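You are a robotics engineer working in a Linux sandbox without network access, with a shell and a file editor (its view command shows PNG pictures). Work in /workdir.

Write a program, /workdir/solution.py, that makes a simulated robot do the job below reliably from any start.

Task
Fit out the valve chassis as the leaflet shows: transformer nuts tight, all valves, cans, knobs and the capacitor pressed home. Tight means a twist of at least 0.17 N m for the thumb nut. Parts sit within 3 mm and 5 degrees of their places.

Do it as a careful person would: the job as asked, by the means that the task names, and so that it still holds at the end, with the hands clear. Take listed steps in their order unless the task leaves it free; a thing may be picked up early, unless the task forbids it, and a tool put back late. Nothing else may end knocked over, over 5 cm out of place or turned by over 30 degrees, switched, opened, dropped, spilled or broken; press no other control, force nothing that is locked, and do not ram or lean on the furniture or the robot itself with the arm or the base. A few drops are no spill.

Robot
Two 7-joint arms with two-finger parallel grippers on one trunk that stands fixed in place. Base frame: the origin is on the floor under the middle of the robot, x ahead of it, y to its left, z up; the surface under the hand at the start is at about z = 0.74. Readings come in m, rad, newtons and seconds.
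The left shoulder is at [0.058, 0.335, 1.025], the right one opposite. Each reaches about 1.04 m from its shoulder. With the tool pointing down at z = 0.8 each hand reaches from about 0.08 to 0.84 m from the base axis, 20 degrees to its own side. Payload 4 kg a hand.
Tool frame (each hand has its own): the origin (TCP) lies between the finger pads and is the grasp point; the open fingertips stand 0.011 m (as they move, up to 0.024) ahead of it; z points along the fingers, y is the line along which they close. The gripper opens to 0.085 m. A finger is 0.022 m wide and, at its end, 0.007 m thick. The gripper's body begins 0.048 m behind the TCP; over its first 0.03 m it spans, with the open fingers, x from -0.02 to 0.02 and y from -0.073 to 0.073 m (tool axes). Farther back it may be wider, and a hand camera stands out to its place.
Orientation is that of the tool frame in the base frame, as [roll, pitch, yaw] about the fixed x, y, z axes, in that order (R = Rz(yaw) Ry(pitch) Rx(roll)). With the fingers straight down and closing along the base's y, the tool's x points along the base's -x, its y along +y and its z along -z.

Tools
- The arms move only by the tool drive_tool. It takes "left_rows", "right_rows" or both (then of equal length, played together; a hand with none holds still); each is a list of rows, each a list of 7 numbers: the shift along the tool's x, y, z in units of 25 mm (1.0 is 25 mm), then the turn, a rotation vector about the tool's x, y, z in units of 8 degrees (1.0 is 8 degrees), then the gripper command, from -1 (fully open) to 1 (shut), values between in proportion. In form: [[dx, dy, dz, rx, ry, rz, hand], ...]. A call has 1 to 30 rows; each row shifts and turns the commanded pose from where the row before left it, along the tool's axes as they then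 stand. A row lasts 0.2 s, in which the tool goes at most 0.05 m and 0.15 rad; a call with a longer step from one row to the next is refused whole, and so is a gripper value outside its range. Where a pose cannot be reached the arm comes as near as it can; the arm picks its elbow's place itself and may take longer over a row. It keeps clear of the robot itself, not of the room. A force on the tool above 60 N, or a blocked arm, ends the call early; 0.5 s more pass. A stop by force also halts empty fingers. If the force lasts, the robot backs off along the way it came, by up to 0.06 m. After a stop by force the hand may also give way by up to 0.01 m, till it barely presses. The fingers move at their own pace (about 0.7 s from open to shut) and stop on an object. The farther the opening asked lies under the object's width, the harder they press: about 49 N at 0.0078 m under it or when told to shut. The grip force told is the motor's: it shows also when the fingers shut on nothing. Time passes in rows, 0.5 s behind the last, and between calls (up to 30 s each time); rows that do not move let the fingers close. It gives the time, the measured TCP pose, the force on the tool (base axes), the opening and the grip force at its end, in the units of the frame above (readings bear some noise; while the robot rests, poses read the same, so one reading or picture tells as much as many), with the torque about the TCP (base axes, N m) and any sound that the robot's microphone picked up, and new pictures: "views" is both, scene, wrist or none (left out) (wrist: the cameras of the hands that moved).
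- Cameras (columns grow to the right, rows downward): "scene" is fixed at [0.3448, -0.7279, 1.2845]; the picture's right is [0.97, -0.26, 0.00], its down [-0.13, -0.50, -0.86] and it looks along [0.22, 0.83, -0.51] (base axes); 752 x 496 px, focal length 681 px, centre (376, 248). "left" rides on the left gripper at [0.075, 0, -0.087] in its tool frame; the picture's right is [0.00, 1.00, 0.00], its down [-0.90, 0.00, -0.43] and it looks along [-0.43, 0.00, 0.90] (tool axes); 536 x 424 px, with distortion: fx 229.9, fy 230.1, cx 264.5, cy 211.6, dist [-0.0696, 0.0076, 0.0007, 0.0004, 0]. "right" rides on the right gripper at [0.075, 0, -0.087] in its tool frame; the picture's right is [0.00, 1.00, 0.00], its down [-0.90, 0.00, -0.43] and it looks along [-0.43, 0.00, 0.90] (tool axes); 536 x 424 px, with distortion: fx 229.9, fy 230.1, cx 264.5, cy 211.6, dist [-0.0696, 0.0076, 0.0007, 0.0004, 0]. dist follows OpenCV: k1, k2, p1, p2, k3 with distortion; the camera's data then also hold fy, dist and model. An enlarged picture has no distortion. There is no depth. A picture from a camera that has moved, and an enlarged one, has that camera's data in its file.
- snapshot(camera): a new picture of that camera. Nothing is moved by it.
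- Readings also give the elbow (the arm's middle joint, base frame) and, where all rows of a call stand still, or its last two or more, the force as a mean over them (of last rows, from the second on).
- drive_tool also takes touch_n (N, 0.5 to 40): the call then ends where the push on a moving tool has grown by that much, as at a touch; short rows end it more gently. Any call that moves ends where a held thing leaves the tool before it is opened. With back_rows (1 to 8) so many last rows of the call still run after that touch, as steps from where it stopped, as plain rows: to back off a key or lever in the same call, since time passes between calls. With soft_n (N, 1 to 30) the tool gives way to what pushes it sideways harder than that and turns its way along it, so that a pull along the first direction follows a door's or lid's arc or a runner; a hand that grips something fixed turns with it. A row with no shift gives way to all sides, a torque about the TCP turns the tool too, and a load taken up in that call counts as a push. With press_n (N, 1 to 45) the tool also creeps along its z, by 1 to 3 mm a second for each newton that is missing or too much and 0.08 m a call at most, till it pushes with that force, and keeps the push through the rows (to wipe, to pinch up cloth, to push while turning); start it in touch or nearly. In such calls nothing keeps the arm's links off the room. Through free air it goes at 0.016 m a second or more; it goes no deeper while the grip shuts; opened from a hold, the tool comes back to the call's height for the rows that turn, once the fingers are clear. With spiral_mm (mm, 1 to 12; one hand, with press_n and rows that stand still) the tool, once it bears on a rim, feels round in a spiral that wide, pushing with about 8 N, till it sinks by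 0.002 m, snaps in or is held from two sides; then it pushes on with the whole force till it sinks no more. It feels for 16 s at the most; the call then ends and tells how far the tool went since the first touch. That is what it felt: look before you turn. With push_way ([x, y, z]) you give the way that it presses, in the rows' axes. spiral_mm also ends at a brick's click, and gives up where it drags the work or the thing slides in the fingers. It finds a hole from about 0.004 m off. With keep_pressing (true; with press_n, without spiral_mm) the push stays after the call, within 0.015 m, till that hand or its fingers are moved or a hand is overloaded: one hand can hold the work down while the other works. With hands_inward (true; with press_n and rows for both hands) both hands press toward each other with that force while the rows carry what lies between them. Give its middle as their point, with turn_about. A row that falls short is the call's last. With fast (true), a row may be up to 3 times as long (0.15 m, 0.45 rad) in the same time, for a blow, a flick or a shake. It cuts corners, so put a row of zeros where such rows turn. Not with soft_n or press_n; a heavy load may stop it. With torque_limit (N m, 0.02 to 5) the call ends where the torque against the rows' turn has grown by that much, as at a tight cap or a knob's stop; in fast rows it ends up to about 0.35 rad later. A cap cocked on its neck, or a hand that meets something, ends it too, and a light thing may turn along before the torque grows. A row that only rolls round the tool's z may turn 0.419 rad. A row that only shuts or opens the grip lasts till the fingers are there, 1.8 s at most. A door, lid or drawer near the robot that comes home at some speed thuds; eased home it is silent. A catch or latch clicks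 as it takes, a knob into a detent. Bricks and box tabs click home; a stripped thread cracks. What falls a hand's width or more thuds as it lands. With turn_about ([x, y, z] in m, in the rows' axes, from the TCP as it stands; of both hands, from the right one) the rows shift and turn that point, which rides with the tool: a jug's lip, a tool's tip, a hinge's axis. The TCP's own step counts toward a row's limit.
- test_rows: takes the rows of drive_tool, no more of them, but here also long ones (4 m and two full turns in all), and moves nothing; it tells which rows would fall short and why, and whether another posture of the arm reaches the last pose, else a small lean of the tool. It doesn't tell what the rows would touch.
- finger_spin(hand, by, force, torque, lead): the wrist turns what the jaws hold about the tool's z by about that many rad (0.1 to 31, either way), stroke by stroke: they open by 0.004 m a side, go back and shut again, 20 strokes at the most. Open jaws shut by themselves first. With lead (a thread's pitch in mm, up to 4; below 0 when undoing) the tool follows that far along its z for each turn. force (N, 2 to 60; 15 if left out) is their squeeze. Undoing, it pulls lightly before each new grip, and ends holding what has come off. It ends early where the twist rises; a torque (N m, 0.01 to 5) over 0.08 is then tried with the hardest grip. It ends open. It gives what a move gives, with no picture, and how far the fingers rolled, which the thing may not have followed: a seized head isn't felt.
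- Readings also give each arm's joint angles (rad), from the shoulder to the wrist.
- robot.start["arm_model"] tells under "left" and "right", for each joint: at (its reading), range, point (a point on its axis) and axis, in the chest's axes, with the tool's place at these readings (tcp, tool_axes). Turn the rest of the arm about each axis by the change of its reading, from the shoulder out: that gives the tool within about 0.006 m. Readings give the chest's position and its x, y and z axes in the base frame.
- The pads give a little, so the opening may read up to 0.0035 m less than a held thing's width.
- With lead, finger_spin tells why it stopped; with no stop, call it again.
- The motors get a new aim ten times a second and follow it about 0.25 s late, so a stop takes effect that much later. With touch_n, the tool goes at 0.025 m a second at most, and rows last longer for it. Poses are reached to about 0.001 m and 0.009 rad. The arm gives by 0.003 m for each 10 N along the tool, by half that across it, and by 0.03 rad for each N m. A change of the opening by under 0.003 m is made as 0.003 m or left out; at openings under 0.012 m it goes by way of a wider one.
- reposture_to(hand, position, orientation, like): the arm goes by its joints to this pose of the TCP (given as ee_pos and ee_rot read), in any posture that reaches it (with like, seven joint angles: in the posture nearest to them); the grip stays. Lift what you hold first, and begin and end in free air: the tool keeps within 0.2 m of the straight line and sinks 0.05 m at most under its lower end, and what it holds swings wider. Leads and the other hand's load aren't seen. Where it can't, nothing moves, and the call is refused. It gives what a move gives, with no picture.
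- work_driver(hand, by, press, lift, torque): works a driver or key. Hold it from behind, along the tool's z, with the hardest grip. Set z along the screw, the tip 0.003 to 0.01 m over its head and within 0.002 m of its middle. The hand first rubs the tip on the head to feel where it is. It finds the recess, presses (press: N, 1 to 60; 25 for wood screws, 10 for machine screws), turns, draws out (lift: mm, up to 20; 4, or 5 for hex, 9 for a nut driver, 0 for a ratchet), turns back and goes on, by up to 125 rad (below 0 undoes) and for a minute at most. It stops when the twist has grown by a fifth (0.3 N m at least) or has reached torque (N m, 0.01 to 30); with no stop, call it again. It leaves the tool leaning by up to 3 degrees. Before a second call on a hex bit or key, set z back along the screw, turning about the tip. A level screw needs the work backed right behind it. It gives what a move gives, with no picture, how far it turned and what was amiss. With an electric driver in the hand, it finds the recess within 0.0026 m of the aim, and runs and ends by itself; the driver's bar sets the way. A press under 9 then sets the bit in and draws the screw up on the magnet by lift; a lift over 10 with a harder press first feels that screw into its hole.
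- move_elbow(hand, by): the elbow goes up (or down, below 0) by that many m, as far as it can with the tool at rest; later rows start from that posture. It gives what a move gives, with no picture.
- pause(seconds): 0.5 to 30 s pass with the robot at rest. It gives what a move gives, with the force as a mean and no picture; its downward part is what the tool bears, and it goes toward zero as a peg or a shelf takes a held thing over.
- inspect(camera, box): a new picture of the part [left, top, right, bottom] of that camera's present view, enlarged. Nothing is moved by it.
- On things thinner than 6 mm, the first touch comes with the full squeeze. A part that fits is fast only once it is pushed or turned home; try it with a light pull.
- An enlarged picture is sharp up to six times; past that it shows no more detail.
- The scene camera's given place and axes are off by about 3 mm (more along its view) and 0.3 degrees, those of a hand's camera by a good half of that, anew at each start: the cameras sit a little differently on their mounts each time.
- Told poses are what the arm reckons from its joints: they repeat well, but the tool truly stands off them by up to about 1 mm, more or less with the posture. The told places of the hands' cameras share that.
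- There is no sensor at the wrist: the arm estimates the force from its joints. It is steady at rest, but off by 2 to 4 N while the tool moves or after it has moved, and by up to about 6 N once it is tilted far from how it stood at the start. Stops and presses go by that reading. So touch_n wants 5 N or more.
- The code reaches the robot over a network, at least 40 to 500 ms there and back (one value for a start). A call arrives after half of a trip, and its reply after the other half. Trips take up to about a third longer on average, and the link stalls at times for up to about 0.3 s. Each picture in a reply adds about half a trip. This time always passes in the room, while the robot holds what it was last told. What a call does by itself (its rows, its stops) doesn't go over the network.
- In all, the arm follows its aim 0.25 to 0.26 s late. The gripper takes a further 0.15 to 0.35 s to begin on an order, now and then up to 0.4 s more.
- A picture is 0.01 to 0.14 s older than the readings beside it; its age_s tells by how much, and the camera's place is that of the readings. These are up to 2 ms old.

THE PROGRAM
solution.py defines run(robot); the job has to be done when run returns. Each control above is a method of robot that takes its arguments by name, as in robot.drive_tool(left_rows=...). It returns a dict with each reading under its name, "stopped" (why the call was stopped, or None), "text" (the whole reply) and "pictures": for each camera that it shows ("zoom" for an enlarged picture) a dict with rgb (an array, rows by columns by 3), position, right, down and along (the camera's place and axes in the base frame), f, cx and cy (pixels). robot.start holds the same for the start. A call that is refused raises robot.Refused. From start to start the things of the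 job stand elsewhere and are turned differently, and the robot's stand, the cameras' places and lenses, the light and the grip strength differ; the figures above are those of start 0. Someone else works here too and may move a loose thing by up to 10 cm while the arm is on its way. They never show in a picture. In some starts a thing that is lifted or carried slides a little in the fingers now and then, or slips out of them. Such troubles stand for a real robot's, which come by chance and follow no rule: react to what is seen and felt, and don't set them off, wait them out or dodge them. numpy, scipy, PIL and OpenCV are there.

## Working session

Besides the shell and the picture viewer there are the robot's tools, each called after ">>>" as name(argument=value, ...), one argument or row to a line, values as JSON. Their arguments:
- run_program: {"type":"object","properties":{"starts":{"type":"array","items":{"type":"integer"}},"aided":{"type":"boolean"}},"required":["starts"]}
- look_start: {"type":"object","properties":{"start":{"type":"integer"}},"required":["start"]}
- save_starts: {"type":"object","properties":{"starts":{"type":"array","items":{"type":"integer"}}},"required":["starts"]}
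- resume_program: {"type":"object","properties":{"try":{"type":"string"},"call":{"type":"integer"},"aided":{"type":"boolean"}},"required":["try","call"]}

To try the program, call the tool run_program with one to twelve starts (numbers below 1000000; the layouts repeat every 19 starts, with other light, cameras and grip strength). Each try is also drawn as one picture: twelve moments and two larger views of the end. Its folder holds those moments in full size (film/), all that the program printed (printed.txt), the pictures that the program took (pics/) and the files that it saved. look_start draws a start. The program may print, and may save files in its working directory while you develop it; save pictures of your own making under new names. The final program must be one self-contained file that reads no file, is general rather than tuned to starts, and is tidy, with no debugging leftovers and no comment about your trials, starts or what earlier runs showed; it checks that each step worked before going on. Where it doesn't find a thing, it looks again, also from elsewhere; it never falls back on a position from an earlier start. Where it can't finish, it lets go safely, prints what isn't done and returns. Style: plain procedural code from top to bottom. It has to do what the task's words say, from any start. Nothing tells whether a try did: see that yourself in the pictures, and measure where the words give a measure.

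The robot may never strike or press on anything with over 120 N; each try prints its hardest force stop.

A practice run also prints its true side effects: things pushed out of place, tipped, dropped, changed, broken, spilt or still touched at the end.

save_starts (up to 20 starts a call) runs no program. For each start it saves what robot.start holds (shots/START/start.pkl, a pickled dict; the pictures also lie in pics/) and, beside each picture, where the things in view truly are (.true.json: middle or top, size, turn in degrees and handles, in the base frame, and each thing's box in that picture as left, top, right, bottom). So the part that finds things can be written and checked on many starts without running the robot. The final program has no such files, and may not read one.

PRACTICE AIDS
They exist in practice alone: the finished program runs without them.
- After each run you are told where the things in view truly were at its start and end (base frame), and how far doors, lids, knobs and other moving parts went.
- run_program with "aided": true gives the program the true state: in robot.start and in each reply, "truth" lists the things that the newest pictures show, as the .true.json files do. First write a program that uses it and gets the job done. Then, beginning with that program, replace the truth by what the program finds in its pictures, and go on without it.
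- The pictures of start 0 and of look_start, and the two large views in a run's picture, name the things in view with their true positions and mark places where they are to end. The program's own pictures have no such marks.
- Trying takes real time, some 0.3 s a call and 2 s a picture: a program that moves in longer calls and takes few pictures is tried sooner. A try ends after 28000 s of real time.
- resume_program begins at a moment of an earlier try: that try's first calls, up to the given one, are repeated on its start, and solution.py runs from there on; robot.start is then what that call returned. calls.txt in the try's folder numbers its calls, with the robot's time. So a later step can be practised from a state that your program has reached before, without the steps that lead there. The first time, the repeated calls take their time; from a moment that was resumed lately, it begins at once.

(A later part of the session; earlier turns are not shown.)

```bash
cd /workdir && cat src/30_camera.py src/40_find.py
```

```text
# ---------------------------------------------------------------- pictures

def project(view, points):
    local = (np.asarray(points) - view.position) @ view.axes
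    return local[..., :2] / np.maximum(local[..., 2:], 0.01) * view.focal + view.centre


def back_project(view, pixels, height):
    """Where the rays through these pixels meet a level plane."""
    pixels = np.asarray(pixels, float)
    rays = np.concatenate([(pixels - view.centre) / view.focal, np.ones(pixels.shape[:-1] + (1,))], -1) @ view.axes.T
    return view.position + rays * ((height - view.position[2]) / rays[..., 2:])


def remount(view, mount):
    """Set a view's camera by the measured error of its mount."""
    view.position = view.told_position + view.told_axes @ mount[:3]
    view.axes = view.told_axes @ turn(mount[3:])
    return view


def make_view(picture, hand, mount):
    """A picture with its camera, its light evened out so that the bench mat has a standard green all over."""
    rgb = cv2.GaussianBlur(picture["rgb"].astype(np.float32), (0, 0), 0.7)
    sample = cv2.resize(rgb, None, fx=0.25, fy=0.25, interpolation=cv2.INTER_AREA)
    red, green, blue = np.moveaxis(sample, -1, 0)
    mat = (green > 1.35 * red) & (green > blue) & (blue > red) & (green > 35)
    light = np.tile(MAT.astype(np.float32), sample.shape[:2] + (1,))
    if mat.mean() > 0.04:
        blur = 0.25 * picture["f"] * 0.035 / (picture["position"][2] - TABLE)
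        weight = (cv2.erode(mat.astype(np.float32), np.ones((3, 3))) * (green / 140) ** 2)[..., None]
        usual = np.percentile(sample[mat], 70, axis=0)
        light = (cv2.GaussianBlur(sample * weight, (0, 0), blur) + 0.02 * usual) / (cv2.GaussianBlur(weight, (0, 0), blur)[..., None] + 0.02)
    told = np.column_stack([picture["right"], picture["down"], picture["along"]])
    view = SimpleNamespace(hand=hand, image=features(rgb * cv2.resize(MAT / light, rgb.shape[1::-1])), focal=picture["f"],
                           centre=np.array([picture["cx"], picture["cy"]]) - 0.5,
                           told_position=np.array(picture["position"]), told_axes=Rotation.from_matrix(told).as_matrix())
    return remount(view, mount)


def margin_in(view, points):
    """How many pixels inside the picture these points lie."""
    pixels = project(view, points)
    return np.minimum(pixels, np.array(view.image.shape[1::-1]) - 1 - pixels).min(-1)


def top_view(view, spot, half, scale):
    """The picture redrawn as if its camera looked straight down: at the height of `spot` it is a map of `scale` px/m."""
    def lens(camera):
        return np.array([[camera.focal, 0, camera.centre[0]], [0, camera.focal, camera.centre[1]], [0, 0, 1]])

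    size = 2 * np.round(np.broadcast_to(half, 2) * scale).astype(int) + 1
    top = SimpleNamespace(position=view.position, axes=np.diag([1.0, -1.0, -1.0]), focal=scale * (view.position[2] - spot[2]),
                          centre=size // 2 - (spot - view.position)[:2] * [scale, -scale])
    warp = lens(view) @ view.axes.T @ top.axes @ np.linalg.inv(lens(top))
    shrink = view.focal / top.focal
    source = cv2.GaussianBlur(view.image, (0, 0), 0.4 * shrink) if shrink > 1.5 else view.image
    flags = cv2.INTER_LINEAR | cv2.WARP_INVERSE_MAP
    top.image = cv2.warpPerspective(source, warp, tuple(size.tolist()), flags=flags)
    top.seen = cv2.warpPerspective(np.ones(source.shape[:2], np.float32), warp, tuple(size.tolist()), flags=flags) > 0.99
    return top


def draw(view, canvas, item):
    """Paint a thing as the camera would see it; the fourth channel marks its outline."""
    model = UPRIGHT[item.kind] if item.kind in UPRIGHT and item.axes[2, 2] > 0.9 else SHAPES[item.kind]
    pixels = np.round(8 * project(view, item.centre + model.points @ item.axes.T)).astype(np.int32)
    eye = (view.position - item.centre) @ item.axes[:, 2]
    distance = np.maximum(model.points[:, 0, 2] - eye, eye - model.points[:, -1, 2])
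    foot = item.centre[2] - (model.radius if is_lying(item) else model.length / 2)
    seen_through = BACKDROPS[np.searchsorted([0.005, 0.03], foot - TABLE)]
    for i in np.argsort(-distance - model.glass, kind="stable"):
        cv2.fillConvexPoly(canvas, cv2.convexHull(pixels[i]), (model.colours[i] + model.glass[i] * seen_through).tolist(), shift=3)


def render(view, items):
    """What a top view would show of these things on the bare mat."""
    rows, columns = view.image.shape[:2]
    fine = SimpleNamespace(position=view.position, axes=view.axes, focal=2 * view.focal, centre=2 * view.centre + 0.5)
    canvas = np.zeros((2 * rows, 2 * columns, 4), np.float32)
    for item in sorted(items, key=lambda item: (item.kind in PARTS, -np.linalg.norm(item.centre - view.position))):
        draw(fine, canvas, item)
    return cv2.resize(canvas, (columns, rows), interpolation=cv2.INTER_AREA)


def template(top, item, border):
    """A thing alone as a top view would show it, and the pixel of that small picture's corner."""
    pixels = project(top, item.centre + SHAPES[item.kind].points.reshape(-1, 3) @ item.axes.T)
    corner = np.floor(pixels.min(0)).astype(int) - border
    columns, rows = np.ceil(pixels.max(0)).astype(int) - corner + 1 + border
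    window = SimpleNamespace(position=top.position, axes=top.axes, focal=top.focal, centre=top.centre - corner,
                             image=np.empty((rows, columns)))
    return render(window, [item]), corner


def set_background(top, items):
    """Prepare a top view for matching, given the things already known to be there."""
    top.known = render(top, items)[..., :3].copy()
    for backdrop in BACKDROPS[1:, :3]:
        plain = top.seen & (np.abs(top.known - backdrop).sum(-1) < 0.01)
        if plain.sum() > 200:
            top.known[plain] = backdrop + np.clip(np.median(top.image[plain], axis=0) - backdrop, -0.8, 0.8)
    image = np.where(top.seen[..., None], top.image, top.known)
    top.rest = ((image - top.known) ** 2).sum(-1)
    top.stack = np.dstack([2 * (image - top.known), (top.known ** 2 - image ** 2).sum(-1)])
    return top


def peak(scores):
    """Column and row of the best score, and the fraction of a pixel by which the true peak lies off them."""
    y, x = np.add(np.unravel_index(scores[1:-1, 1:-1].argmax(), np.subtract(scores.shape, 2)), 1)
    lines = scores[y, x - 1:x + 2], scores[y - 1:y + 2, x]
    return x, y, np.array([np.clip((a - c) / min(2 * (a - 2 * b + c), -1e-6), -0.5, 0.5) for a, b, c in lines])


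def match(top, item, reach):
    """Slide a thing by up to `reach` to where it and a clean margin round it explain a top view best.

    Its fit is 1 at best, and 0 where it explains nothing."""
    scale = top.focal / (top.position[2] - item.centre[2])
    border, span = int(round(0.004 * scale)), int(np.ceil(reach * scale))
    picture, corner = template(top, item, border)
    rows, columns = picture.shape[:2]
    low = np.maximum(corner - span, 0)
    window = np.s_[low[1]:max(corner[1] + rows + span, 0), low[0]:max(corner[0] + columns + span, 0)]
    found = thing(item.kind, item.centre, item.axes)
    if min(np.subtract(top.rest[window].shape, (rows, columns))) < 2:
        return found
    body = picture[..., 3]
    margin = cv2.dilate(body, cv2.getStructuringElement(cv2.MORPH_ELLIPSE, (2 * border + 1,) * 2)) - body
    scores = cv2.matchTemplate(top.stack[window], picture, cv2.TM_CCORR) - cv2.matchTemplate(top.rest[window], margin, cv2.TM_CCORR)
    x, y, fraction = peak(scores)
    under = np.s_[low[1] + y:low[1] + y + rows, low[0] + x:low[0] + x + columns]
    contrast = picture[..., :3] - top.known[under] * picture[..., 3:]
    found.centre = back_project(top, project(top, item.centre) + low + (x, y) + fraction - corner, item.centre[2])
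    found.fit = float(scores[y, x] / ((contrast ** 2).sum() + 1e-6))
    return found


# ---------------------------------------------------------------- finding things

def awkwardness(view, places):
    """Low for a camera that looks straight down on a place and has it well inside its picture."""
    margin = margin_in(view, places)
    return np.linalg.norm((places - view.position)[..., :2], axis=-1) + np.maximum(55 - margin, 0) * 0.004 + (margin < 1)


def bench_map(views, height, scale, known=()):
    """All pictures joined into one map at this height, each place taken from the camera nearest above it."""
    middle, half = np.array([0.63, 0.08, height]), np.array([0.39, 0.74])
    tops = [set_background(top_view(view, middle, half, scale), known) for view in views]
    rows, columns = tops[0].seen.shape
    whole = SimpleNamespace(position=middle + 100 * UP, axes=tops[0].axes, focal=100 * scale, centre=np.array([columns // 2, rows // 2]))
    whole.places = back_project(whole, np.dstack(np.meshgrid(np.arange(columns), np.arange(rows))), height)
    whole.owner = np.argmin([awkwardness(view, whole.places) for view in views], axis=0)
    pick = (whole.owner, *np.indices((rows, columns)))
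    whole.image, whole.seen, whole.strange = (np.array([getattr(top, name) for top in tops])[pick] for name in ("image", "seen", "rest"))
    return set_background(whole, [])


def best_of(items):
    return max(items, key=lambda item: item.fit)


def match_all(tops, item, reach):
    matches = [match(top, item, reach) for top in tops]
    found = thing(item.kind, np.mean([each.centre for each in matches], axis=0), item.axes)
    found.fit = np.mean([each.fit for each in matches])
    return found


def refine(tops, item, reach, steps=(8, 4, 2, 1)):
    """Shift and turn a thing, in ever smaller steps of degrees, till it fits these top views best."""
    best = match_all(tops, item, reach)
    for step in np.radians(steps):
        best = best_of([best] + [match_all(tops, thing(best.kind, best.centre, yawed(angle) @ best.axes), 0.004) for angle in (-step, step)])
    return best


def find_large(views, kind, top_height, known):
    """Look for the chassis or a rack all over the bench."""
    whole = set_background(bench_map(views, TABLE + top_height, 250), known)
    centre = [0.63, 0.08, TABLE + SHAPES[kind].length / 2]
    rough = sorted((match(whole, thing(kind, centre, yawed(angle)), 0.8) for angle in np.radians(np.arange(0, 360, 7.2))), key=lambda item: item.fit)
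    fine = [set_background(bench_map(views, TABLE + top_height, 500), known)]
    return best_of([refine(fine, item, 0.012, (3, 1.5, 0.7, 0.4)) for item in rough[-3:]])


def find_bench(job, views):
    """The outline of the mat, which ends on the left at a wall, and the leaflet, which is known by its foot."""
    whole = bench_map(views, TABLE, 500, [job.chassis])
    red, blue, brightness = np.moveaxis(cv2.blur(whole.image, (3, 3)), -1, 0)
    mat = cv2.morphologyEx((whole.seen & (np.hypot(red, blue) < 0.6)).astype(np.uint8), cv2.MORPH_OPEN, np.ones((9, 9))) > 0
    job.outline = cv2.convexHull(whole.places[mat][:, :2].astype(np.float32))
    job.wall = whole.places[mat.sum(1) > 0.4 * mat.sum(1).max(), 0, 1].max()
    paper = whole.seen & (np.hypot(red - 1.7, blue - 0.3) < 0.6) & (brightness > -0.15) & (whole.strange > 1.5) & (whole.places[..., 0] > 0.7)
    paper = cv2.morphologyEx(cv2.morphologyEx(paper.astype(np.uint8), cv2.MORPH_OPEN, np.ones((9, 2))), cv2.MORPH_CLOSE, np.ones((5, 5)))
    front = whole.places[np.arange(len(paper)), paper.argmax(1)][paper.any(1)]
    job.furniture, most = [], 50
    for angle in np.radians(np.arange(-20, 20.1, 0.5)) if len(front) else ():
        depth, along, _ = (front @ yawed(angle)).T
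        together = (np.abs(depth - depth[:, None]) < 0.004) & (np.abs(along - along[:, None] - LEAFLET_WIDTH / 2) < LEAFLET_WIDTH / 2 + 0.002)
        foot = front[together[together.sum(1).argmax()]]
        if len(foot) > most:
            job.furniture, most = [thing("leaflet", (foot[0] + foot[-1]) / 2, yawed(angle))], len(foot)


def on_bench(job, point):
    """Whether a point lies on the open mat, short of the clutter at its back."""
    leaflet = [solid for item in job.furniture if item.kind == "leaflet" for solid in solids_of(item)]
    inside = cv2.pointPolygonTest(job.outline, point[:2].tolist(), True)
    return point[0] < FAR_EDGE - 0.035 and inside > 0.004 and clearance(point[None], leaflet) > 0


def sight_landmarks(job, view, hiding, reach):
    """The chassis's landmarks that a picture shows, each with its pixel."""
    scale = min(2000, 1.2 * view.focal / (view.position[2] - TABLE - PLATE / 1000))
    top = top_view(view, spot_on(job.chassis, 0, 0, PLATE), 0.2, scale)
    weights = np.float32([0.3, 0.3, 1.0])
    image, expected = weights * top.image, weights * render(top, [job.chassis, *fitted_parts(job), *hiding])[..., :3]
    half, span = int(0.018 * scale), int(reach * scale)
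    sightings = []
    for mark in [mark for mark in LANDMARKS if all(place[:2] != mark[:2] for _, place in job.fitted)]:
        point = spot_on(job.chassis, *mark)
        pixel = project(top, point)
        u, v = np.round(pixel).astype(int)
        window = np.s_[v - half - span:v + half + span + 1, u - half - span:u + half + span + 1]
        if top.seen[max(v - half + 2, 0):v + half - 1, max(u - half + 2, 0):u + half - 1].all() and margin_in(top, point) > half + span + 1:
            scores = cv2.matchTemplate(image[window], expected[v - half:v + half + 1, u - half:u + half + 1], cv2.TM_CCOEFF_NORMED)
            x, y, fraction = peak(scores)
            if scores[y, x] > 0.72 and scores[y, x] == scores.max():
                sightings.append((mark, project(view, back_project(top, pixel + (x, y) + fraction - span, point[2]))))
    return sightings


def fit_chassis(job, views, reach, hiding=(), calibrate=False):
    """Place the chassis by its landmarks and, if asked, measure how the cameras sit. Tells how many landmarks agree."""
    seen = [(view, sight_landmarks(job, view, hiding, reach)) for view in views]
    seen = [(view, *map(np.array, zip(*sightings))) for view, sightings in seen if sightings]
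    if sum(len(marks) for _, marks, _ in seen) < 2:
        return 0
    centre, axes, told = job.chassis.centre, job.chassis.axes, np.vstack([marks for _, marks, _ in seen])
    doubt = np.where(np.abs(told[:, 0]) == PLATE_SIZE[0] / 2, 0.001, 0.0005)

    def misses(guess):
        job.chassis.centre, job.chassis.axes = centre + [guess[0], guess[1], 0], yawed(guess[2]) @ axes
        if calibrate:
            job.mount = dict(zip(HANDS, guess[3:].reshape(2, 6)))
        found = [back_project(remount(view, job.mount[view.hand]), pixels, TABLE + marks[:, 2:] / 1000) for view, marks, pixels in seen]
        return ((np.vstack(found) - spot_on(job.chassis, *told.T))[:, :2] / doubt[:, None]).ravel()

    spread = np.r_[0.002, 0.002, 0.005, ([0.002] * 3 + [0.003] * 3) * 2 * calibrate]
    start = np.r_[0, 0, 0, np.concatenate([job.mount[hand] for hand in HANDS])][:len(spread)]
    answer = least_squares(lambda guess: np.r_[misses(guess), guess / spread], start, x_scale=spread, loss="soft_l1").x
    agreeing = (np.hypot(*misses(answer).reshape(-1, 2).T) < 3).sum()
    for view in views:
        remount(view, job.mount[view.hand])
    return agreeing


def locate_chassis(job, views):
    """Find the chassis in these pictures, where it was or anywhere else."""
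    if not job.chassis or fit_chassis(job, views, 0.008) < 10:
        earlier, job.chassis = job.chassis, find_large(views, "chassis", PLATE / 1000, [])
        if fit_chassis(job, views, 0.008) < 6:
            job.chassis = earlier
            raise Trouble("the chassis is not to be seen")


def fitted_parts(job):
    return [thing(kind, spot_on(job.chassis, *place), job.chassis.axes) for kind, place in job.fitted]


def fixtures(job):
    return [job.chassis, *job.furniture, *fitted_parts(job)] if job.chassis else []


def floor_at(job, point):
    """The height of what a part rests on here: the bench, a rack, the chassis's plate or the transformer on it."""
    under = [item for item in fixtures(job) if item.kind in SIZES and (np.abs((point - item.centre) @ item.axes)[:2] * 2000 < SIZES[item.kind]).all()]
    return max([TABLE] + [centre[2] + half[2] for centre, _, half in (solids_of(item)[0] for item in under)])


def is_lying(part):
    return abs(part.axes[2, 2]) < 0.5


def flipped(part):
    return thing(part.kind, part.centre, part.axes @ turn([np.pi, 0, 0]))


def resting_poses(job, kind, view, place):
    """The ways in which a part seen toward this place may be resting."""
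    model = SHAPES[kind]
    if kind == "transformer":
        ways = [(yawed(angle), model.length / 2) for angle in np.radians(np.arange(0, 180, 15))]
    else:
        ways = [(np.eye(3), model.length / 2)] + [(turn([np.pi, 0, 0]), model.length / 2)] * ("valve" not in kind and kind != "nut")
        ways += [(yawed(angle) @ turn([0, np.pi / 2, 0]), model.radius) for angle in np.radians(np.arange(0, 360 if "valve" in kind else 180, 18))]
    poses = []
    for floor, pins_at in ((0.0, 0.0), (0.015, 0.0085), (0.045, 0.051), (0.082, 0.082)):
        if abs(floor_at(job, back_project(view, project(view, place), TABLE + floor + 0.012)) - TABLE - floor) < 0.001 or not floor:
            for axes, height in ways:
                base = pins_at if model.pins and axes[2, 2] > 0.5 else floor
                poses.append(thing(kind, back_project(view, project(view, place), TABLE + base + height), axes))
    return poses


def overlap(a, b):
    """Whether two parts would take up the same room."""
    core = a.centre + np.linspace(-0.4, 0.4, 7)[:, None] * SHAPES[a.kind].length * a.axes[:, 2]
    return clearance(core, solids_of(b)) < 0.6 * SHAPES[a.kind].radius


def views_of(views, part, known, most, scale):
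    """Top views round a part, from the cameras nearest above it."""
    near = sorted(views, key=lambda view: awkwardness(view, part.centre))
    near = near[:1] + [view for view in near[1:most] if margin_in(view, part.centre) >= 50]
    return [set_background(top_view(view, part.centre, 0.09, scale), known) for view in near]


def end_marks(view, part):
    """How plainly a lying part shows thin bright marks where its pins, or its lid's ring, should be; and the view's slant on them."""
    model = SHAPES[part.kind]
    outward, depths = (-part.axes[:, 2], np.linspace(0.001, 0.005, 9)) if model.pins else (part.axes[:, 2], np.linspace(0, 0.001, 3))
    end = part.centre + outward * model.length / 2
    points = end - depths[:, None, None] * outward + np.linspace(-0.012, 0.012, 61)[:, None] * unit(np.cross(UP, outward))
    pixels = project(view, points).astype(np.float32)
    profile = cv2.remap(view.image[..., 2], pixels[..., 0], pixels[..., 1], cv2.INTER_LINEAR).mean(0, keepdims=True)
    marks = (profile - cv2.morphologyEx(profile, cv2.MORPH_OPEN, np.ones((1, 13))))[0, 7:-7].max()
    return marks, unit(view.position - end) @ outward * (margin_in(view, end) > 15)


def right_way_round(views, known, part, scale):
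    """Which end of a lying part is its base."""
    if not is_lying(part):
        return part
    ways = [match_all(views_of(views, part, known, 2, scale), way, 0.008) for way in (part, flipped(part))]
    if part.kind not in ("capacitor", "coil can", "screening can"):
        return best_of(ways)
    vote = 0.0
    for view in views:
        if margin_in(view, part.centre) > 30:
            top, = views_of([view], part, known, 1, scale)
            for sign, way in zip((1, -1), ways):
                marks, slant = end_marks(view, match(top, way, 0.004))
                weight = np.clip(slant + 0.08 if SHAPES[part.kind].pins else slant - 0.08, 0, 0.25)
                vote += sign * weight * np.clip(marks - 0.22, -0.2, 0.2)
    return ways[0] if vote >= 0 else ways[1]


def merit(part):
    """A match's fit beside what is usual for its kind, less a doubt where it rests in an unlikely way."""
    unlikely = is_lying(part) if part.kind in FLAT_PARTS else not is_lying(part)
    return part.fit / USUAL_FIT.get(part.kind, 0.85) - 0.15 * unlikely


def rests_soundly(job, part):
    """Whether a part's lowest point is at the height of what lies under it."""
    foot = part.centre[2] - (SHAPES[part.kind].radius if is_lying(part) else SHAPES[part.kind].length / 2)
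    return on_bench(job, part.centre) and abs(foot - floor_at(job, part.centre)) < 0.01


def candidates_at(job, views, view, place, kinds, known):
    """The likeliest parts, of these kinds, to be what a picture shows at a place."""
    top = set_background(top_view(view, place, 0.11, 330), known)
    rough = []
    for kind in kinds:
        matches = sorted((match(top, pose, SHAPES[kind].length / 3 + 0.01) for pose in resting_poses(job, kind, view, place)), key=merit, reverse=True)
        for lying in (True, False):
            rough += islice((part for part in matches if is_lying(part) == lying and part.fit > 0.1 and rests_soundly(job, part)), 1)
    return [refine(views_of(views, part, known, 2, 700), part, 0.006, (6, 3)) for part in sorted(rough, key=merit)[-4:]]


def find_parts(job, views):
    """The loose parts: every spot that the known things leave unexplained is tried against each missing kind."""
    def credit(part):
        return merit(part) - 0.2 * sum(part.kind == ghost.kind and overlap(part, ghost) for ghost in job.ghosts)

    wanted = {kind: SHAPES[kind].count - sum(fitted == kind for fitted, _ in job.fitted) for kind in PARTS}
    found, tried = [], [refine(views_of(views, part, fixtures(job), 2, 700), part, 0.004, (3,)) for part in job.loose]
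    for least in (0.55, 0.4, 0.25):
        missing = [kind for kind in PARTS if sum(part.kind == kind for part in found) < wanted[kind]]
        if not missing:
            break
        known = fixtures(job) + found
        whole = bench_map(views, TABLE + 0.012, 500, known)
        blobs = cv2.GaussianBlur(cv2.erode(np.minimum(whole.strange, 5), np.ones((3, 3))), (0, 0), 3)
        seeds = (blobs == cv2.dilate(blobs, np.ones((13, 13)))) & (blobs > 1.3 * least)
        for place, owner in zip(whole.places[seeds], whole.owner[seeds]):
            if on_bench(job, place):
                tried += candidates_at(job, views, views[owner], place, missing, known)
        for candidate in sorted(tried, key=credit, reverse=True):
            room = sum(part.kind == candidate.kind for part in found) < wanted[candidate.kind]
            if room and credit(candidate) > least and not any(overlap(candidate, part) or overlap(part, candidate) for part in found):
                found.append(candidate)
    for i, part in enumerate(found):
        known = fixtures(job) + found[:i] + found[i + 1:]
        part = right_way_round(views, known, part, 1200)
        found[i] = refine(views_of(views, part, known, 2, 1200), part, 0.004, (3, 1.5))
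    return found
```

```bash
cd /workdir && cat src/50_look.py src/60_plan.py
```

```text
# ---------------------------------------------------------------- looking

def look(job, hand, point, zoom=2.0):
    """An enlarged picture round a point."""
    position, axes = pose_of(job, hand)
    local = ((point - position) @ axes - CAMERA_AT) @ CAMERA_AXES
    half = np.round(PICTURE_SIZE / 2 / zoom)
    middle = np.round(np.clip(local[:2] / local[2] * FOCAL + PICTURE_SIZE / 2, half, PICTURE_SIZE - half))
    reply = job.robot.inspect(camera=hand, box=np.r_[middle - half, middle + half].astype(int).tolist())
    return make_view(reply["pictures"]["zoom"], hand, job.mount[hand])


def viewpoint(hand, spot, distance, roll=0.0):
    """A pose from which the hand's camera sees a spot past the fingers, as nearly from above as the arm allows."""
    outward = unit((spot - SHOULDER[hand]) * [1, 1, 0])
    poses = []
    for lean in np.radians([0, -7, 7, -14, 14, 21, 28, 35]):
        axes = turn(lean * np.cross(outward, UP)) @ tool_axes(yawed(roll) @ outward, -UP)
        poses.append((spot - axes @ (distance * unit([-0.12, 0, 1]) + CAMERA_AT), axes))
    return min(poses, key=lambda pose: max(strain(hand, pose), 0.8))


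def sweep(job):
    """Pictures of the whole bench, taken with both hands, from other spots each time."""
    offset = np.array([(0, 0, 0), (0.04, -0.06, 0), (-0.03, 0.04, 0)][job.sweeps % 3])
    job.sweeps += 1
    views = []
    for i, y in enumerate((0.55, 0.35, 0.15)):
        for x in (0.42, 0.62, 0.82)[::(-1) ** i]:
            spots = {"left": np.array([x, min(y + offset[1], 0.55), TABLE]) + offset * [1, 0, 0], "right": np.array([x, y - 0.6, TABLE]) + offset}
            travel(job, {hand: viewpoint(hand, spots[hand], 0.36) for hand in HANDS})
            views += [look(job, hand, spots[hand]) for hand in HANDS]
    return views


def calibration_views(job):
    """The chassis seen by each hand with its wrist rolled both ways, which shows how the camera sits."""
    views = []
    for hand in HANDS:
        spot = min((spot_on(job.chassis, x, 0, PLATE) for x in (-40, 40)), key=lambda spot: np.linalg.norm(spot - SHOULDER[hand]))
        for roll in (1.9, -1.9):
            send(job, hand, viewpoint(hand, spot, 0.27, roll))
            views.append(look(job, hand, spot))
    return views


def survey(job):
    """Find the chassis, what stands round it and all loose parts anew."""
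    for hand in HANDS:
        job.hold[hand], job.opening[hand] = None, 0.06
    views = sweep(job)
    locate_chassis(job, views)
    find_bench(job, views)
    if not job.calibrated:
        views += calibration_views(job)
        for reach in (0.008, 0.003):
            job.calibrated = fit_chassis(job, views, reach, calibrate=True) > 15
    for kind in RACK_HOLES:
        rack_found = find_large(views, kind, SHAPES[kind].length, fixtures(job))
        if rack_found.fit > 0.5:
            job.furniture.append(rack_found)
    job.loose, job.views = find_parts(job, views), views


def find_chassis_again(job, hand):
    """Look with the free hand all round the place where the chassis was last seen."""
    spots = [spot_on(job.chassis, x, 0, PLATE) for x in (-110, 0, 110)]
    views = []
    for spot in spots:
        send(job, hand, viewpoint(hand, spot, 0.36))
        views.append(look(job, hand, spot))
    locate_chassis(job, views)


def look_closely(job, hand, part):
    """Check a part from just above it, and correct its place, its turn and which end is which."""
    view = look(job, hand, part.centre)
    known = fixtures(job) + [other for other in job.loose if other is not part]
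    tops = views_of([view], part, known, 1, 1500)
    turns = (6, 3, 1.5, 0.7) if is_lying(part) or part.kind == "transformer" else ()
    found = refine(tops, part, 0.015, turns)
    if found.fit < 0.3 or (found.fit < 0.45 and found.fit < 0.75 * part.fit):
        job.ghosts.append(part)
        raise Trouble(f"the {part.kind} is no longer where it was")
    found = refine(tops, right_way_round([view] + job.views, known, found, 1500), 0.005, turns[2:])
    part.centre, part.axes = found.centre, found.axes


# ---------------------------------------------------------------- choosing grasps

def hold_of(part, pose):
    """A part's place in the frame of the tool that takes it; round parts get their y along the jaws."""
    position, axes = pose
    own = part.axes
    if part.kind != "transformer" and abs(axes[:, 1] @ own[:, 2]) < 0.5:
        own = tool_axes(np.cross(axes[:, 1], own[:, 2]), own[:, 2])
    return thing(part.kind, (part.centre - position) @ axes, axes.T @ own)


def carrying(hold, centre, axes):
    """The tool pose that puts a held part at this place."""
    tool = axes @ hold.axes.T
    return centre - tool @ hold.centre, tool


def carried(hold, pose):
    return thing(hold.kind, pose[0] + pose[1] @ hold.centre, pose[1] @ hold.axes)


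def grip_lines(part):
    """Where the jaws can close on a part: a cost, the point between them, their direction and the part's width there."""
    model, axis = SHAPES[part.kind], part.axes[:, 2]
    if part.kind == "transformer":
        return [(2.0 * i, part.centre, sign * part.axes[:, i], SIZES["transformer"][i] / 1000) for i in (0, 1) for sign in (1, -1)]
    if not is_lying(part):
        point = part.centre + UP * (model.length / 2 - model.dome - 0.003)
        return [(0.0, point, heading(angle), 2 * model.radius) for angle in np.radians(np.arange(0, 360, 20))]
    across = np.cross(UP, axis)
    near_base = model.length / 2 if part.kind in FLAT_PARTS else max(model.length - model.dome - 0.041, 0.01)
    places = {0.0: near_base, 0.7: near_base + 0.007, 1.0: max(near_base - 0.012, 0.009), 1.2: model.length / 2, 1.5: model.length - model.dome - 0.008}
    lines = [(cost, part.centre + (place - model.length / 2) * axis, sign * across, 2 * model.radius) for cost, place in places.items() for sign in (1, -1)]
    if model.length < FULL_OPEN - 0.008:
        lines += [(3.0 + 200 * abs(aside) + 8 * abs(skew), part.centre + aside * across, sign * yawed(skew) @ axis, model.length)
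                  for aside, skew, sign in product((0, -0.004, 0.004, -0.007, 0.007), (0, -0.2, 0.2), (1, -1))]
    return lines


def grasps(job, part):
    """The ways to take a part that keep the fingertips off what it rests on, the plainest first."""
    floor, ways = floor_at(job, part.centre), []
    for cost, point, closing, width in grip_lines(part):
        rolls = (0, -12, 12, -22, 22) if is_lying(part) and abs(closing @ part.axes[:, 2]) < 0.5 else (0,)
        for roll, pitch, slack in product(rolls, (0, -15, 15, -30, 30, -45, 45), (0.014, 0.007)):
            axes = tool_axes(np.cross(UP, closing), -UP) @ turn([np.radians(roll), 0, 0]) @ turn([0, np.radians(pitch), 0])
            opening = min(width + slack, FULL_OPEN)
            droop = 0.011 * abs(axes[2, 0]) + (opening / 2 + 0.008) * abs(axes[2, 1])
            deep, raised = (min((point[2] - floor - gap - droop) / -axes[2, 2], 0.015) for gap in (0.0015, 0.0045))
            for depth, shallow in ((deep, 0.0), (0.004, 1.0)) if is_lying(part) else ((raised, 0.0), (deep, 0.5)):
                if depth >= 0.003 and depth <= deep:
                    pose = point + axes[:, 2] * (depth - tip_ahead(width)), axes
                    total = cost + abs(pitch) / 25 + abs(roll) / 8 + shallow + (slack < 0.01)
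                    ways.append(SimpleNamespace(cost=total, pose=pose, opening=opening, width=width))
    return sorted(ways, key=lambda way: way.cost)


def crowding(room):
    return np.inf if room < 0.0015 else 4 * max(0.0, 1 - room / 0.006)


def effort(hand, *poses):
    load = strain(hand, *poses)
    return np.inf if load > 1 else 2 * load


def hover_rise(job, kind, place):
    """How far above its place a part has to be to pass over all that stands on the chassis."""
    highest = max([91] + [z + 500 * SHAPES[other].length for other, (_, _, z) in job.fitted])
    return (highest + 16 - place[2]) / 1000 + SHAPES[kind].length / 2


def best_placing(job, hand, hold, place):
    """The best turn, about the upright, in which a held part can be brought home; and its cost."""
    best = np.inf, None
    if hold.axes[2, 2] > (-0.999 if hold.kind == "nut" else -0.85 if hold.kind == "transformer" else -0.9):
        return best
    solids, rise = obstacles(job), hover_rise(job, hold.kind, place)
    opening = 2 * SHAPES[hold.kind].radius + 0.008 if abs(hold.axes[1, 1]) < 0.5 or hold.kind != "transformer" else 0.08
    for angle in np.radians(np.arange(0, 360, 180 if hold.kind == "transformer" else 15)):
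        pose = carrying(hold, spot_on(job.chassis, *place), job.chassis.axes @ yawed(angle))
        cost = effort(hand, pose, shifted(pose, (rise - 0.01) * UP)) + 0.2 * abs(posture(hand, pose)[2])
        if cost < best[0]:
            cost += crowding(clearance(hand_points(pose, opening), solids) - 0.001)
            best = min(best, (cost, angle), key=lambda option: option[0])
    return best


def best_receiving(job, hand, kind, taken, place):
    """The best hold from above, on a part whose lower `taken` metres lie in the other hand; and its cost."""
    model, best = SHAPES[kind], (np.inf, None)
    for lean, grip in product(np.radians([0, -8, 8, -16, 16, -24, 24]), (0.026, 0.018)):
        tips = 0.0045 if kind in FLAT_PARTS else max(model.length - model.dome - grip, taken + 0.011 * abs(np.sin(lean)))
        held = model.length - model.dome - tips
        cost = 10 * abs(lean) + 120 * (0.026 - held)
        if cost < best[0] and held > 0.008:
            axes = turn([0, np.pi + lean, 0])
            hold = thing(kind, UP * (tip_ahead(2 * model.radius) - 0.008) + axes[:, 2] * (model.length / 2 - tips - 0.008), axes)
            best = min(best, (cost + best_placing(job, hand, hold, place)[0], hold), key=lambda option: option[0])
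    return best


def onward(job, hand, hold, place, memo):
    """What can follow a grasp: its cost, and the hold for the other hand if the part is to be handed over."""
    slope, model = hold.axes[2, 2], SHAPES[hold.kind]
    if hold.kind != "transformer" and -0.05 < slope < 0.75 and abs(hold.axes[1, 2]) < 0.5:
        crossing = model.length / 2 - hold.centre[0] / hold.axes[0, 2]
        key = hand, round(crossing + 0.015 + 0.01 * slope, 3)
        if key not in memo:
            memo[key] = best_receiving(job, OTHER[hand], hold.kind, key[1], place)
        return 1 + memo[key][0], memo[key][1]
    key = hand, *np.round(hold.centre, 3), *np.round(hold.axes.ravel(), 2)
    if key not in memo:
        memo[key] = best_placing(job, hand, hold, place)[0]
    return memo[key], None


def plan_pick(job, part, place):
    """The best hand and grasp for a part. Where none leads on to `place`, the part is to be put aside first."""
    floor = floor_at(job, part.centre)
    solids = [solid for solid in obstacles(job, part) if clearance(part.centre[None], [solid]) < 0.25
              and abs(solid[0][2] + solid[2][-1] - floor) > 0.001]
    best, memo = SimpleNamespace(cost=np.inf), {}
    for way in grasps(job, part):
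        for hand in HANDS if way.cost < best.cost else ():
            hover = backed_off(way.pose, 0.065)
            distance, angle = apart(job.aim[hand], hover)
            cost = way.cost + effort(hand, way.pose, hover, shifted(way.pose, 0.025 * UP)) + min(8 * distance + 4 * angle, 1.0) + 0.1 * angle
            if cost < best.cost:
                hold = hold_of(part, way.pose)
                further, receiving = onward(job, hand, hold, place, memo) if place else (np.inf, None)
                cost += min(further, DETOUR)
            if cost < best.cost:
                cost += crowding(clearance(hand_points(way.pose, way.opening), solids))
            if cost < best.cost:
                best = SimpleNamespace(cost=cost, part=part, hand=hand, way=way, hover=hover, hold=hold, receiving=receiving, aside=further > DETOUR)
    return best


def plan_handover(job, giver, receiving):
    """Poses for both hands, in a V low over the free bench, and the direction of the part's top there."""
    hold, taker, solids = job.hold[giver], OTHER[giver], obstacles(job)
    rise = np.pi / 4 - np.arcsin(hold.axes[2, 2]) / 2
    axes = tool_axes(np.cross([1.0, 0, 0], [0, SIDE[taker] * np.cos(rise), np.sin(rise)]), [0, SIDE[taker] * np.cos(rise), np.sin(rise)])
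    opening, options = 2 * SHAPES[hold.kind].radius + 0.02, []
    for x, y, z in product((0.37, 0.43, 0.49, 0.55, 0.61), np.arange(-0.35, 0.31, 0.05), (0.82, 0.86, 0.9, 0.95)):
        centre = np.array([x, y, z])
        giving = min((carrying(hold, centre, axes @ yawed(angle)) for angle in (0, np.pi)), key=lambda pose: pose[1][2, 2])
        taking = max((carrying(receiving, centre, axes @ yawed(angle)) for angle in (np.pi / 2, -np.pi / 2)), key=lambda pose: pose[1][0, 0])
        below = clearance(np.array([[x, y, TABLE + 0.01]]), solids_of(job.chassis)[:1])
        cost = (effort(giver, giving) + effort(taker, taking, shifted(taking, 0.05 * axes[:, 2])) + 10 * z + 25 * max(0.1 - below, 0)
                + 10 * max(0.43 - x, 0) + 2 * np.linalg.norm(centre - job.aim[giver][0]))
        options.append((cost, giving, taking))
    for cost, giving, taking in sorted(options, key=lambda option: option[0]):
        if cost < np.inf and min(room_at(solids, [giving, backed_off(giving, 0.06)], opening, hold), room_at(solids, [taking], opening)) > 0.02:
            return giving, taking, axes[:, 2]
    raise Trouble("there is no room to hand the part over")


def plan_aside(job, hand, axes, pickers):
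    """A pose that sets the held part down in the open, resting as `axes` say, in easy reach of one of the `pickers`."""
    hold, solids, options = job.hold[hand], obstacles(job), []
    model = SHAPES[hold.kind]
    height = TABLE + (model.radius if abs(axes[2, 2]) < 0.5 else model.length / 2)
    for x, y in product(np.arange(0.34, 0.72, 0.03), np.arange(-0.42, 0.55, 0.03)):
        centre = np.array([x, y, height])
        free = clearance(np.array([[x, y, TABLE + 0.01]]), solids) - model.length / 2
        stretch = min(abs(np.linalg.norm((centre - SHOULDER[picker])[:2]) - 0.51) for picker in pickers)
        cost = 100 * max(0.05 - free, 0) + 100 * max(stretch - 0.15, 0) + 2 * np.linalg.norm(centre - job.aim[hand][0])
        for angle in np.radians(np.arange(0, 360, 45)) if free > 0.015 else ():
            pose = carrying(hold, centre, yawed(angle) @ axes)
            options.append((cost + effort(hand, pose, shifted(pose, 0.05 * UP)) + 0.2 * apart(job.aim[hand], pose)[1], pose))
    for cost, pose in sorted(options, key=lambda option: option[0]):
        if cost < np.inf and clearance(hand_points(pose, min(job.now[hand + "_width"] + 0.014, FULL_OPEN)), solids) > 0.008:
            return pose
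    raise Trouble("there is no room to put the part down")


def pickers_for(job, kind, place):
    """The hands that can take a part from a handy spot and get it to its place."""
    if kind in FLAT_PARTS:
        hold = thing(kind, UP * (0.0285 - SHAPES[kind].length / 2), turn([0, np.pi, 0]) @ yawed(np.pi / 2 * (kind == "transformer")))
        costs = {hand: best_placing(job, hand, hold, place)[0] for hand in HANDS}
    else:
        costs = {hand: best_receiving(job, OTHER[hand], kind, 0.025, place)[0] for hand in HANDS}
    return [hand for hand in HANDS if costs[hand] <= min(costs.values()) + 2]
```

```bash
cd /workdir && cat src/70_act.py src/90_run.py; cat exp/dev.py; cat exp/cfg.json
```

```text
# ---------------------------------------------------------------- handling parts

def heard(job, sound):
    return sound in job.now.get("heard", "")


def close_on(job, hand, width):
    """Shut the jaws and check that they hold something of this width."""
    if not -0.004 < set_grip(job, hand, 0.0) - width < 0.0015:
        let_go(job, hand, max(width + 0.01 - job.now[hand + "_width"], 0.006))
        glide(job, hand, backed_off(job.aim[hand], 0.05))
        raise Trouble("the jaws did not close on the part as expected")


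def feel_toward(job, hand, goal, force=10):
    """Go gently to a pose; if something is in the way, back out."""
    start = job.aim[hand]
    if glide(job, hand, goal, touch_n=force) and apart(job.aim[hand], goal)[0] > 0.004:
        glide(job, hand, start)
        raise Trouble("something is in the way of the fingers")


def pick(job, plan, place):
    """Look at the part from above its grasp, choose the grasp again by what is seen, and lift the part."""
    part = plan.part
    for _ in range(4):
        job.opening[plan.hand] = plan.way.opening
        send(job, plan.hand, plan.hover)
        look_closely(job, plan.hand, part)
        plan = plan_pick(job, part, place)
        if plan.cost == np.inf:
            raise Trouble(f"there is no room for the fingers round the {part.kind}")
        if np.max(np.divide(apart(job.aim[plan.hand], plan.hover), (0.025, 0.3))) < 1:
            break
    else:
        raise Trouble(f"the {part.kind} looks different each time")
    hand, pose = plan.hand, plan.way.pose
    job.opening[hand] = plan.way.opening
    glide(job, hand, backed_off(pose, 0.035))
    feel_toward(job, hand, pose)
    close_on(job, hand, plan.way.width)
    job.hold[hand], job.loose = plan.hold, [other for other in job.loose if other is not part]
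    glide(job, hand, shifted(pose, 0.025 * UP))
    return plan


def put_aside(job, hand, axes, pickers):
    """Set the held part down on the bench."""
    hold, pose = job.hold[hand], plan_aside(job, hand, axes, pickers)
    send(job, hand, shifted(pose, 0.03 * UP))
    glide(job, hand, shifted(pose, -0.001 * UP), touch_n=8)
    let_go(job, hand, 0.014)
    job.loose.append(carried(hold, pose))
    glide(job, hand, shifted(pose, 0.05 * UP))


def hand_over(job, giver, receiving):
    """The other hand takes the part over its top. Both pairs of jaws centre it, one across the other."""
    taker, model = OTHER[giver], SHAPES[receiving.kind]
    giving, taking, top = plan_handover(job, giver, receiving)
    job.opening[taker] = 2 * model.radius + 0.015
    travel(job, {giver: giving, taker: shifted(taking, (model.dome + 0.05) * top)})
    feel_toward(job, taker, taking)
    close_on(job, taker, 2 * model.radius)
    let_go(job, giver, 0.02)
    job.hold[taker] = receiving
    glide(job, giver, backed_off(giving, 0.06))


def approach(job, hand, place):
    """Carry the held part over its place and measure the chassis from there. Gives the tool's pose with the part home."""
    hold = job.hold[hand]
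    rise = hover_rise(job, hold.kind, place) * UP
    for _ in range(3):
        angle = best_placing(job, hand, hold, place)[1]
        if angle is None:
            raise Trouble(f"the place of the {hold.kind} is out of reach")
        planned = carrying(hold, spot_on(job.chassis, *place), job.chassis.axes @ yawed(angle))
        send(job, hand, within_reach(hand, shifted(planned, rise)))
        view = look(job, hand, spot_on(job.chassis, *place[:2], PLATE))
        if fit_chassis(job, [view], 0.008, [carried(hold, pose_of(job, hand))]) < 2:
            find_chassis_again(job, OTHER[hand])
            continue
        home = carrying(hold, spot_on(job.chassis, *place), job.chassis.axes @ yawed(angle))
        glide(job, hand, within_reach(hand, shifted(home, rise)))
        return home
    raise Trouble("the chassis is not where it was")


def height_above(job, hand, home):
    return job.now[hand + "_ee_pos"][2] - home[0][2]


def lower(job, hand, home, entry, force):
    """Go down till the part, which may first touch `entry` above its home, bears on something."""
    glide(job, hand, within_reach(hand, shifted(home, (entry + 0.012) * UP)))
    glide(job, hand, shifted(home, -0.006 * UP), touch_n=force)


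def press(job, hand, force, rows=3, **options):
    """Push straight down. Tells whether something snapped in."""
    drive(job, {hand: [job.aim[hand]] * rows}, press_n=force, push_way=(-job.aim[hand][1][2]).tolist(), **options)
    return heard(job, "snap")


def withdraw(job, hand, rise):
    """Go straight up from where the tool stands."""
    start = job.aim[hand]
    drive(job, {hand: [within_reach(hand, shifted(start, height * UP)) for height in np.linspace(0.045, max(rise, 0.046), 3)]})


def seat_transformer(job, hand, home):
    lower(job, hand, home, 0.046, 12)
    for _ in range(3):
        if height_above(job, hand, home) > 0.012:
            press(job, hand, 10, spiral_mm=3)
            glide(job, hand, (np.r_[job.aim[hand][0][:2], home[0][2] - 0.006], home[1]), touch_n=14)
    if height_above(job, hand, home) > 0.012:
        raise Trouble("the transformer does not go over its studs")
    let_go(job, hand, 0.01)


def screw_on_nut(job, hand, home):
    lower(job, hand, home, 0.011, 6)
    if height_above(job, hand, home) > 0.009:
        press(job, hand, 8, spiral_mm=3)
    start, job.hold[hand] = height_above(job, hand, home), None
    for _ in range(8):
        job.now = job.robot.finger_spin(hand=hand, by=20, force=15, torque=0.25, lead=0.8)
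        job.aim[hand], job.opening[hand] = pose_of(job, hand), job.now[hand + "_width"]
        if job.now["stopped"]:
            break
    if "twist" not in (job.now["stopped"] or "") or start - height_above(job, hand, home) < 0.002:
        raise Trouble("the nut did not run down its stud")


def press_home(job, hand, home, kind):
    entry = {"screening can": 0.054, "knob": 0.012}.get(kind, 0.0065)
    lower(job, hand, home, entry, 6)
    snapped = heard(job, "snap") or press(job, hand, 28, spiral_mm=4) or press(job, hand, 36, rows=4)
    if not snapped and height_above(job, hand, home) > 0.003:
        raise Trouble(f"the {kind} does not go in")
    let_go(job, hand, 0.008)


def install(job, hand, place):
    kind = job.hold[hand].kind
    home = approach(job, hand, place)
    rise = hover_rise(job, kind, place)
    if kind == "transformer":
        seat_transformer(job, hand, home)
    elif kind == "nut":
        screw_on_nut(job, hand, home)
    else:
        press_home(job, hand, home, kind)
    job.fitted.append((kind, place))
    withdraw(job, hand, rise)


# ---------------------------------------------------------------- the job

def choose_pick(job, kind, place):
    """The easiest part of this kind, or else a neighbour that has to go first; and the place that it is meant for."""
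    parts = [part for part in job.loose if part.kind == kind]
    if not parts:
        raise Trouble(f"no loose {kind} is to be seen")
    neighbours = [other for other in job.loose
                  if other.kind != kind and any(clearance(part.centre[None], solids_of(other)) < 0.06 for part in parts)]
    for choice, goal in ((parts, place), (neighbours, None)):
        plans = [plan for plan in (plan_pick(job, part, goal) for part in choice) if plan.cost < np.inf]
        if plans:
            return min(plans, key=lambda plan: plan.cost), goal
    raise Trouble(f"there is no room for the fingers round the {kind}")


def fit_part(job, kind, place):
    """Fetch a part of this kind, by way of a handier spot if need be, and fit it at its place."""
    for _ in range(5):
        plan = pick(job, *choose_pick(job, kind, place))
        if plan.aside:
            put_aside(job, plan.hand, carried(plan.hold, plan.way.pose).axes, pickers_for(job, kind, place))
            continue
        if plan.receiving:
            hand_over(job, plan.hand, plan.receiving)
        return install(job, OTHER[plan.hand] if plan.receiving else plan.hand, place)
    raise Trouble(f"no grasp brings the {kind} to its place")


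def free_hands(job):
    """Lift the hands clear and put down whatever they still hold."""
    for hand in HANDS:
        hold = job.hold[hand]
        if job.now[hand + "_width"] < 0.008 or "left the tool" in (job.now["stopped"] or ""):
            hold = job.hold[hand] = None
        if hold:
            withdraw(job, hand, 0.06)
            axes = carried(hold, job.aim[hand]).axes
            put_aside(job, hand, axes, HANDS)


def run(robot):
    job = SimpleNamespace(robot=robot, now=robot.start, chassis=None, furniture=[], loose=[], fitted=[], ghosts=[], views=[], wall=0.67,
                          sweeps=0, calibrated=False, mount={hand: np.zeros(6) for hand in HANDS},
                          hold=dict.fromkeys(HANDS), opening=dict.fromkeys(HANDS, FULL_OPEN))
    job.aim = {hand: pose_of(job, hand) for hand in HANDS}
    unsure, setbacks = True, 0
    while len(job.fitted) < len(STEPS) and setbacks < 6:
        try:
            if unsure:
                free_hands(job)
                survey(job)
            fit_part(job, *STEPS[len(job.fitted)])
            unsure, setbacks = False, 0
        except (Trouble, robot.Refused) as trouble:
            print(f"Setback: {trouble}.")
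            unsure, setbacks = True, setbacks + 1
    free_hands(job)
    travel(job, {hand: parked(hand) for hand in HANDS})
    for kind, _ in STEPS[len(job.fitted):]:
        print(f"Not done: {kind}.")

# ================= development harness
import os,pickle,time,traceback,json
np.set_printoptions(suppress=True,linewidth=250,precision=4,legacy='1.25')
START=int(os.getcwd().rsplit('start',1)[1].split('_')[0]) if 'start' in os.getcwd() else 0
CFG=json.load(open('/workdir/exp/cfg.json'))
MINE=CFG.get(str(START),CFG.get('all',{}))
if 'steps' in MINE: STEPS=[STEPS[i] for i in MINE['steps']]
LOG=open('log.txt','w');T0=time.time();JOB=[None]
def log(*a): print(*a,file=LOG,flush=True)
BASE={'stopped','text','time_s','truth','pictures','chest position','chest axes'}|{h+k for h in HANDS for k in ('_ee_pos','_ee_rot','_force','_wrist_torque','_width','_grip_force','_joint angles','_elbow')}
class Spy:
    def __init__(s,r): s.r=r;s.start=r.start;s.Refused=r.Refused;s.n=0;s.last=r.start
    def __getattr__(s,name):
        def call(**k):
            fn='>'.join(f.name for f in traceback.extract_stack()[:-1] if f.name in OURS and f.name not in('run','drive','glide','send','fit_part','call','install'))
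            if name=='finger_spin' and MINE.get('nospin'):
                r=s.r.drive_tool(**{k['hand']+'_rows':[[0,0,0,0,0,0,.2]]},views='none');r=s.r.drive_tool(**{k['hand']+'_rows':[[0,0,.12,0,0,0,.2]]},views='none');s.n+=2;r['stopped']='twist';return r
            r=getattr(s.r,name)(**k);s.n+=1
            if name=='inspect':
                pickle.dump(dict(r['pictures']['zoom'],hand=k['camera'],fn=fn),open(f'pic{s.n:03d}.pkl','wb'));log(s.n,fn,'PIC',k['camera']);return r
            hs=[h for h in HANDS if h+'_rows' in k or k.get('hand')==h];opt={a:b for a,b in k.items() if 'rows' not in a and a not in('views','push_way','hand')}
            log(s.n,round(r['time_s'],1),fn,name[:5],max([len(k[a]) for a in k if a.endswith('t_rows')]+[0]),opt or '',*[f"{h[0].upper()} {np.array(r[h+'_ee_pos'])} F{r[h+'_force']} w{r[h+'_width']} g{r[h+'_grip_force']}" for h in hs],
                ('STOP '+r['stopped'][-70:]) if r['stopped'] else '',{a:r[a] for a in r if a not in BASE and 'allow' not in a and 'mean' not in a} or '')
            s.last=r;return r
        return call
OURS={n for n,f in list(globals().items()) if callable(f) and getattr(f,'__module__',None)==run.__module__}
def state(job): return {k:v for k,v in job.__dict__.items() if k not in('robot','now')}
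def wrap(name,before=None,after=None):
    f=globals()[name]
    def w(*a,**k):
        if before: before(*a,**k)
        r=f(*a,**k)
        if after: after(r,*a,**k)
        return r
    globals()[name]=w
def brief(p): return f"{p.kind} {p.centre} ax{np.round(p.axes[:,2],2)} fit {p.fit:.2f}"
def b_fit(job,kind,place):
    log('=== STEP',len(job.fitted),kind,'call',job.robot.n,'real',round(time.time()-T0));d=state(job);d['views']=[];pickle.dump(d,open(f'state{job.robot.n:03d}.pkl','wb'))
wrap('fit_part',b_fit)
def a_survey(r,job):
    log('chassis',job.chassis.centre,np.degrees(turn_vector(job.chassis.axes)[2]),'mount',job.mount,'wall',job.wall,[(f.kind,round(f.fit,2)) for f in job.furniture]);[log('  ',brief(p)) for p in job.loose]
    pickle.dump(state(job),open(f'survey{job.robot.n:03d}.pkl','wb'))
wrap('survey',None,a_survey)
wrap('look_closely',lambda job,hand,p:log('  before',brief(p)),lambda r,job,hand,p:log('  after ',brief(p)))
wrap('pick',None,lambda p,job,*a:log('  picked',p.hand,'cost',round(p.cost,1),'way',round(p.way.cost,1),'aside',p.aside,'hold',brief(p.hold),'recv',p.receiving and brief(p.receiving)))
wrap('approach',None,lambda r,job,*a:log('  home',r[0],'chassis',job.chassis.centre,round(np.degrees(turn_vector(job.chassis.axes)[2]),2)))
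_Ti=Trouble.__init__
Trouble.__init__=lambda s,m:(log('!!! TROUBLE',m),_Ti(s,m))[1]
if 'load' in MINE:
    _survey=survey
    def survey(job):
        if MINE.get('load'):
            job.__dict__.update(pickle.load(open(MINE.pop('load'),'rb')));job.aim={h:pose_of(job,h) for h in HANDS}
        else: _survey(job)
_run=run
def run(robot):
    try: _run(Spy(robot))
    except Exception: traceback.print_exc(limit=-4,file=LOG);LOG.flush();raise
    log('END real',round(time.time()-T0))
{"19":{"steps":[8,11,16,17],"nospin":1},
 "22":{"steps":[0,1,2,3,8,11],"nospin":1},
 "29":{"steps":[8,9,11,12,14],"nospin":1},
 "36":{"steps":[8,9,10,4,16],"nospin":1}}
```

```bash
cd /workdir && ls runs/ | head -60; ls exp; for d in runs/*012*; do echo $d; ls $d | head -5; done
```

```text
002_start0
003_start0
004_start0
005_start0
005_start1
005_start2
005_start3
006_start10
006_start11
006_start4
006_start5
006_start6
006_start7
006_start8
006_start9
007_start12
007_start13
007_start14
007_start15
007_start16
007_start17
007_start18
008_start0
009_start0
010_start2
011_start21
012_start40
012_start59
012_start78
012_start97
013_start19
013_start22
013_start29
013_start36
014_start19
014_start22
014_start29
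014_start36
015_start19
cfg.json
dev.py
e1.py
e2.py
e3.py
e4.py
e5.py
e6.py
util.py
runs/012_start40
calls.txt
coil_giver.pkl
coil_giver.png
coil_held.pkl
coil_held.png
runs/012_start59
calls.txt
film
film.png
pics
printed.txt
runs/012_start78
calls.txt
film
film.png
nut_end.pkl
nut_end.png
runs/012_start97
calls.txt
film
film.png
pics
printed.txt
```

```bash
cd /workdir && cat tmp/lg.sh; bash tmp/lg.sh 014 'press|lower|home' 230 | head -70
```

```text
# lg.sh RUN PATTERN [width]: compact log lines
sed -E "s/\{'stopped in row[^}]*\}//; s/STOP ommanded pose now lies.*tool got/TOUCH/; s/hand out of reach, approached as far as the arm can/SHORT/; s/the (left|right) tool went since the first touch/went/; s/'//g; s/ drive / /; s/  +/ /g; s/\[ /[/g; s/ \]/]/g; s/0\.([0-9])/.\1/g; s/press_home>|approach>|pick>//; s/ mount.*wall/ wall/" runs/$1/log.txt | grep -E "$2" | cut -c1-${3:-170}sed: can't read runs/014/log.txt: No such file or directory
```

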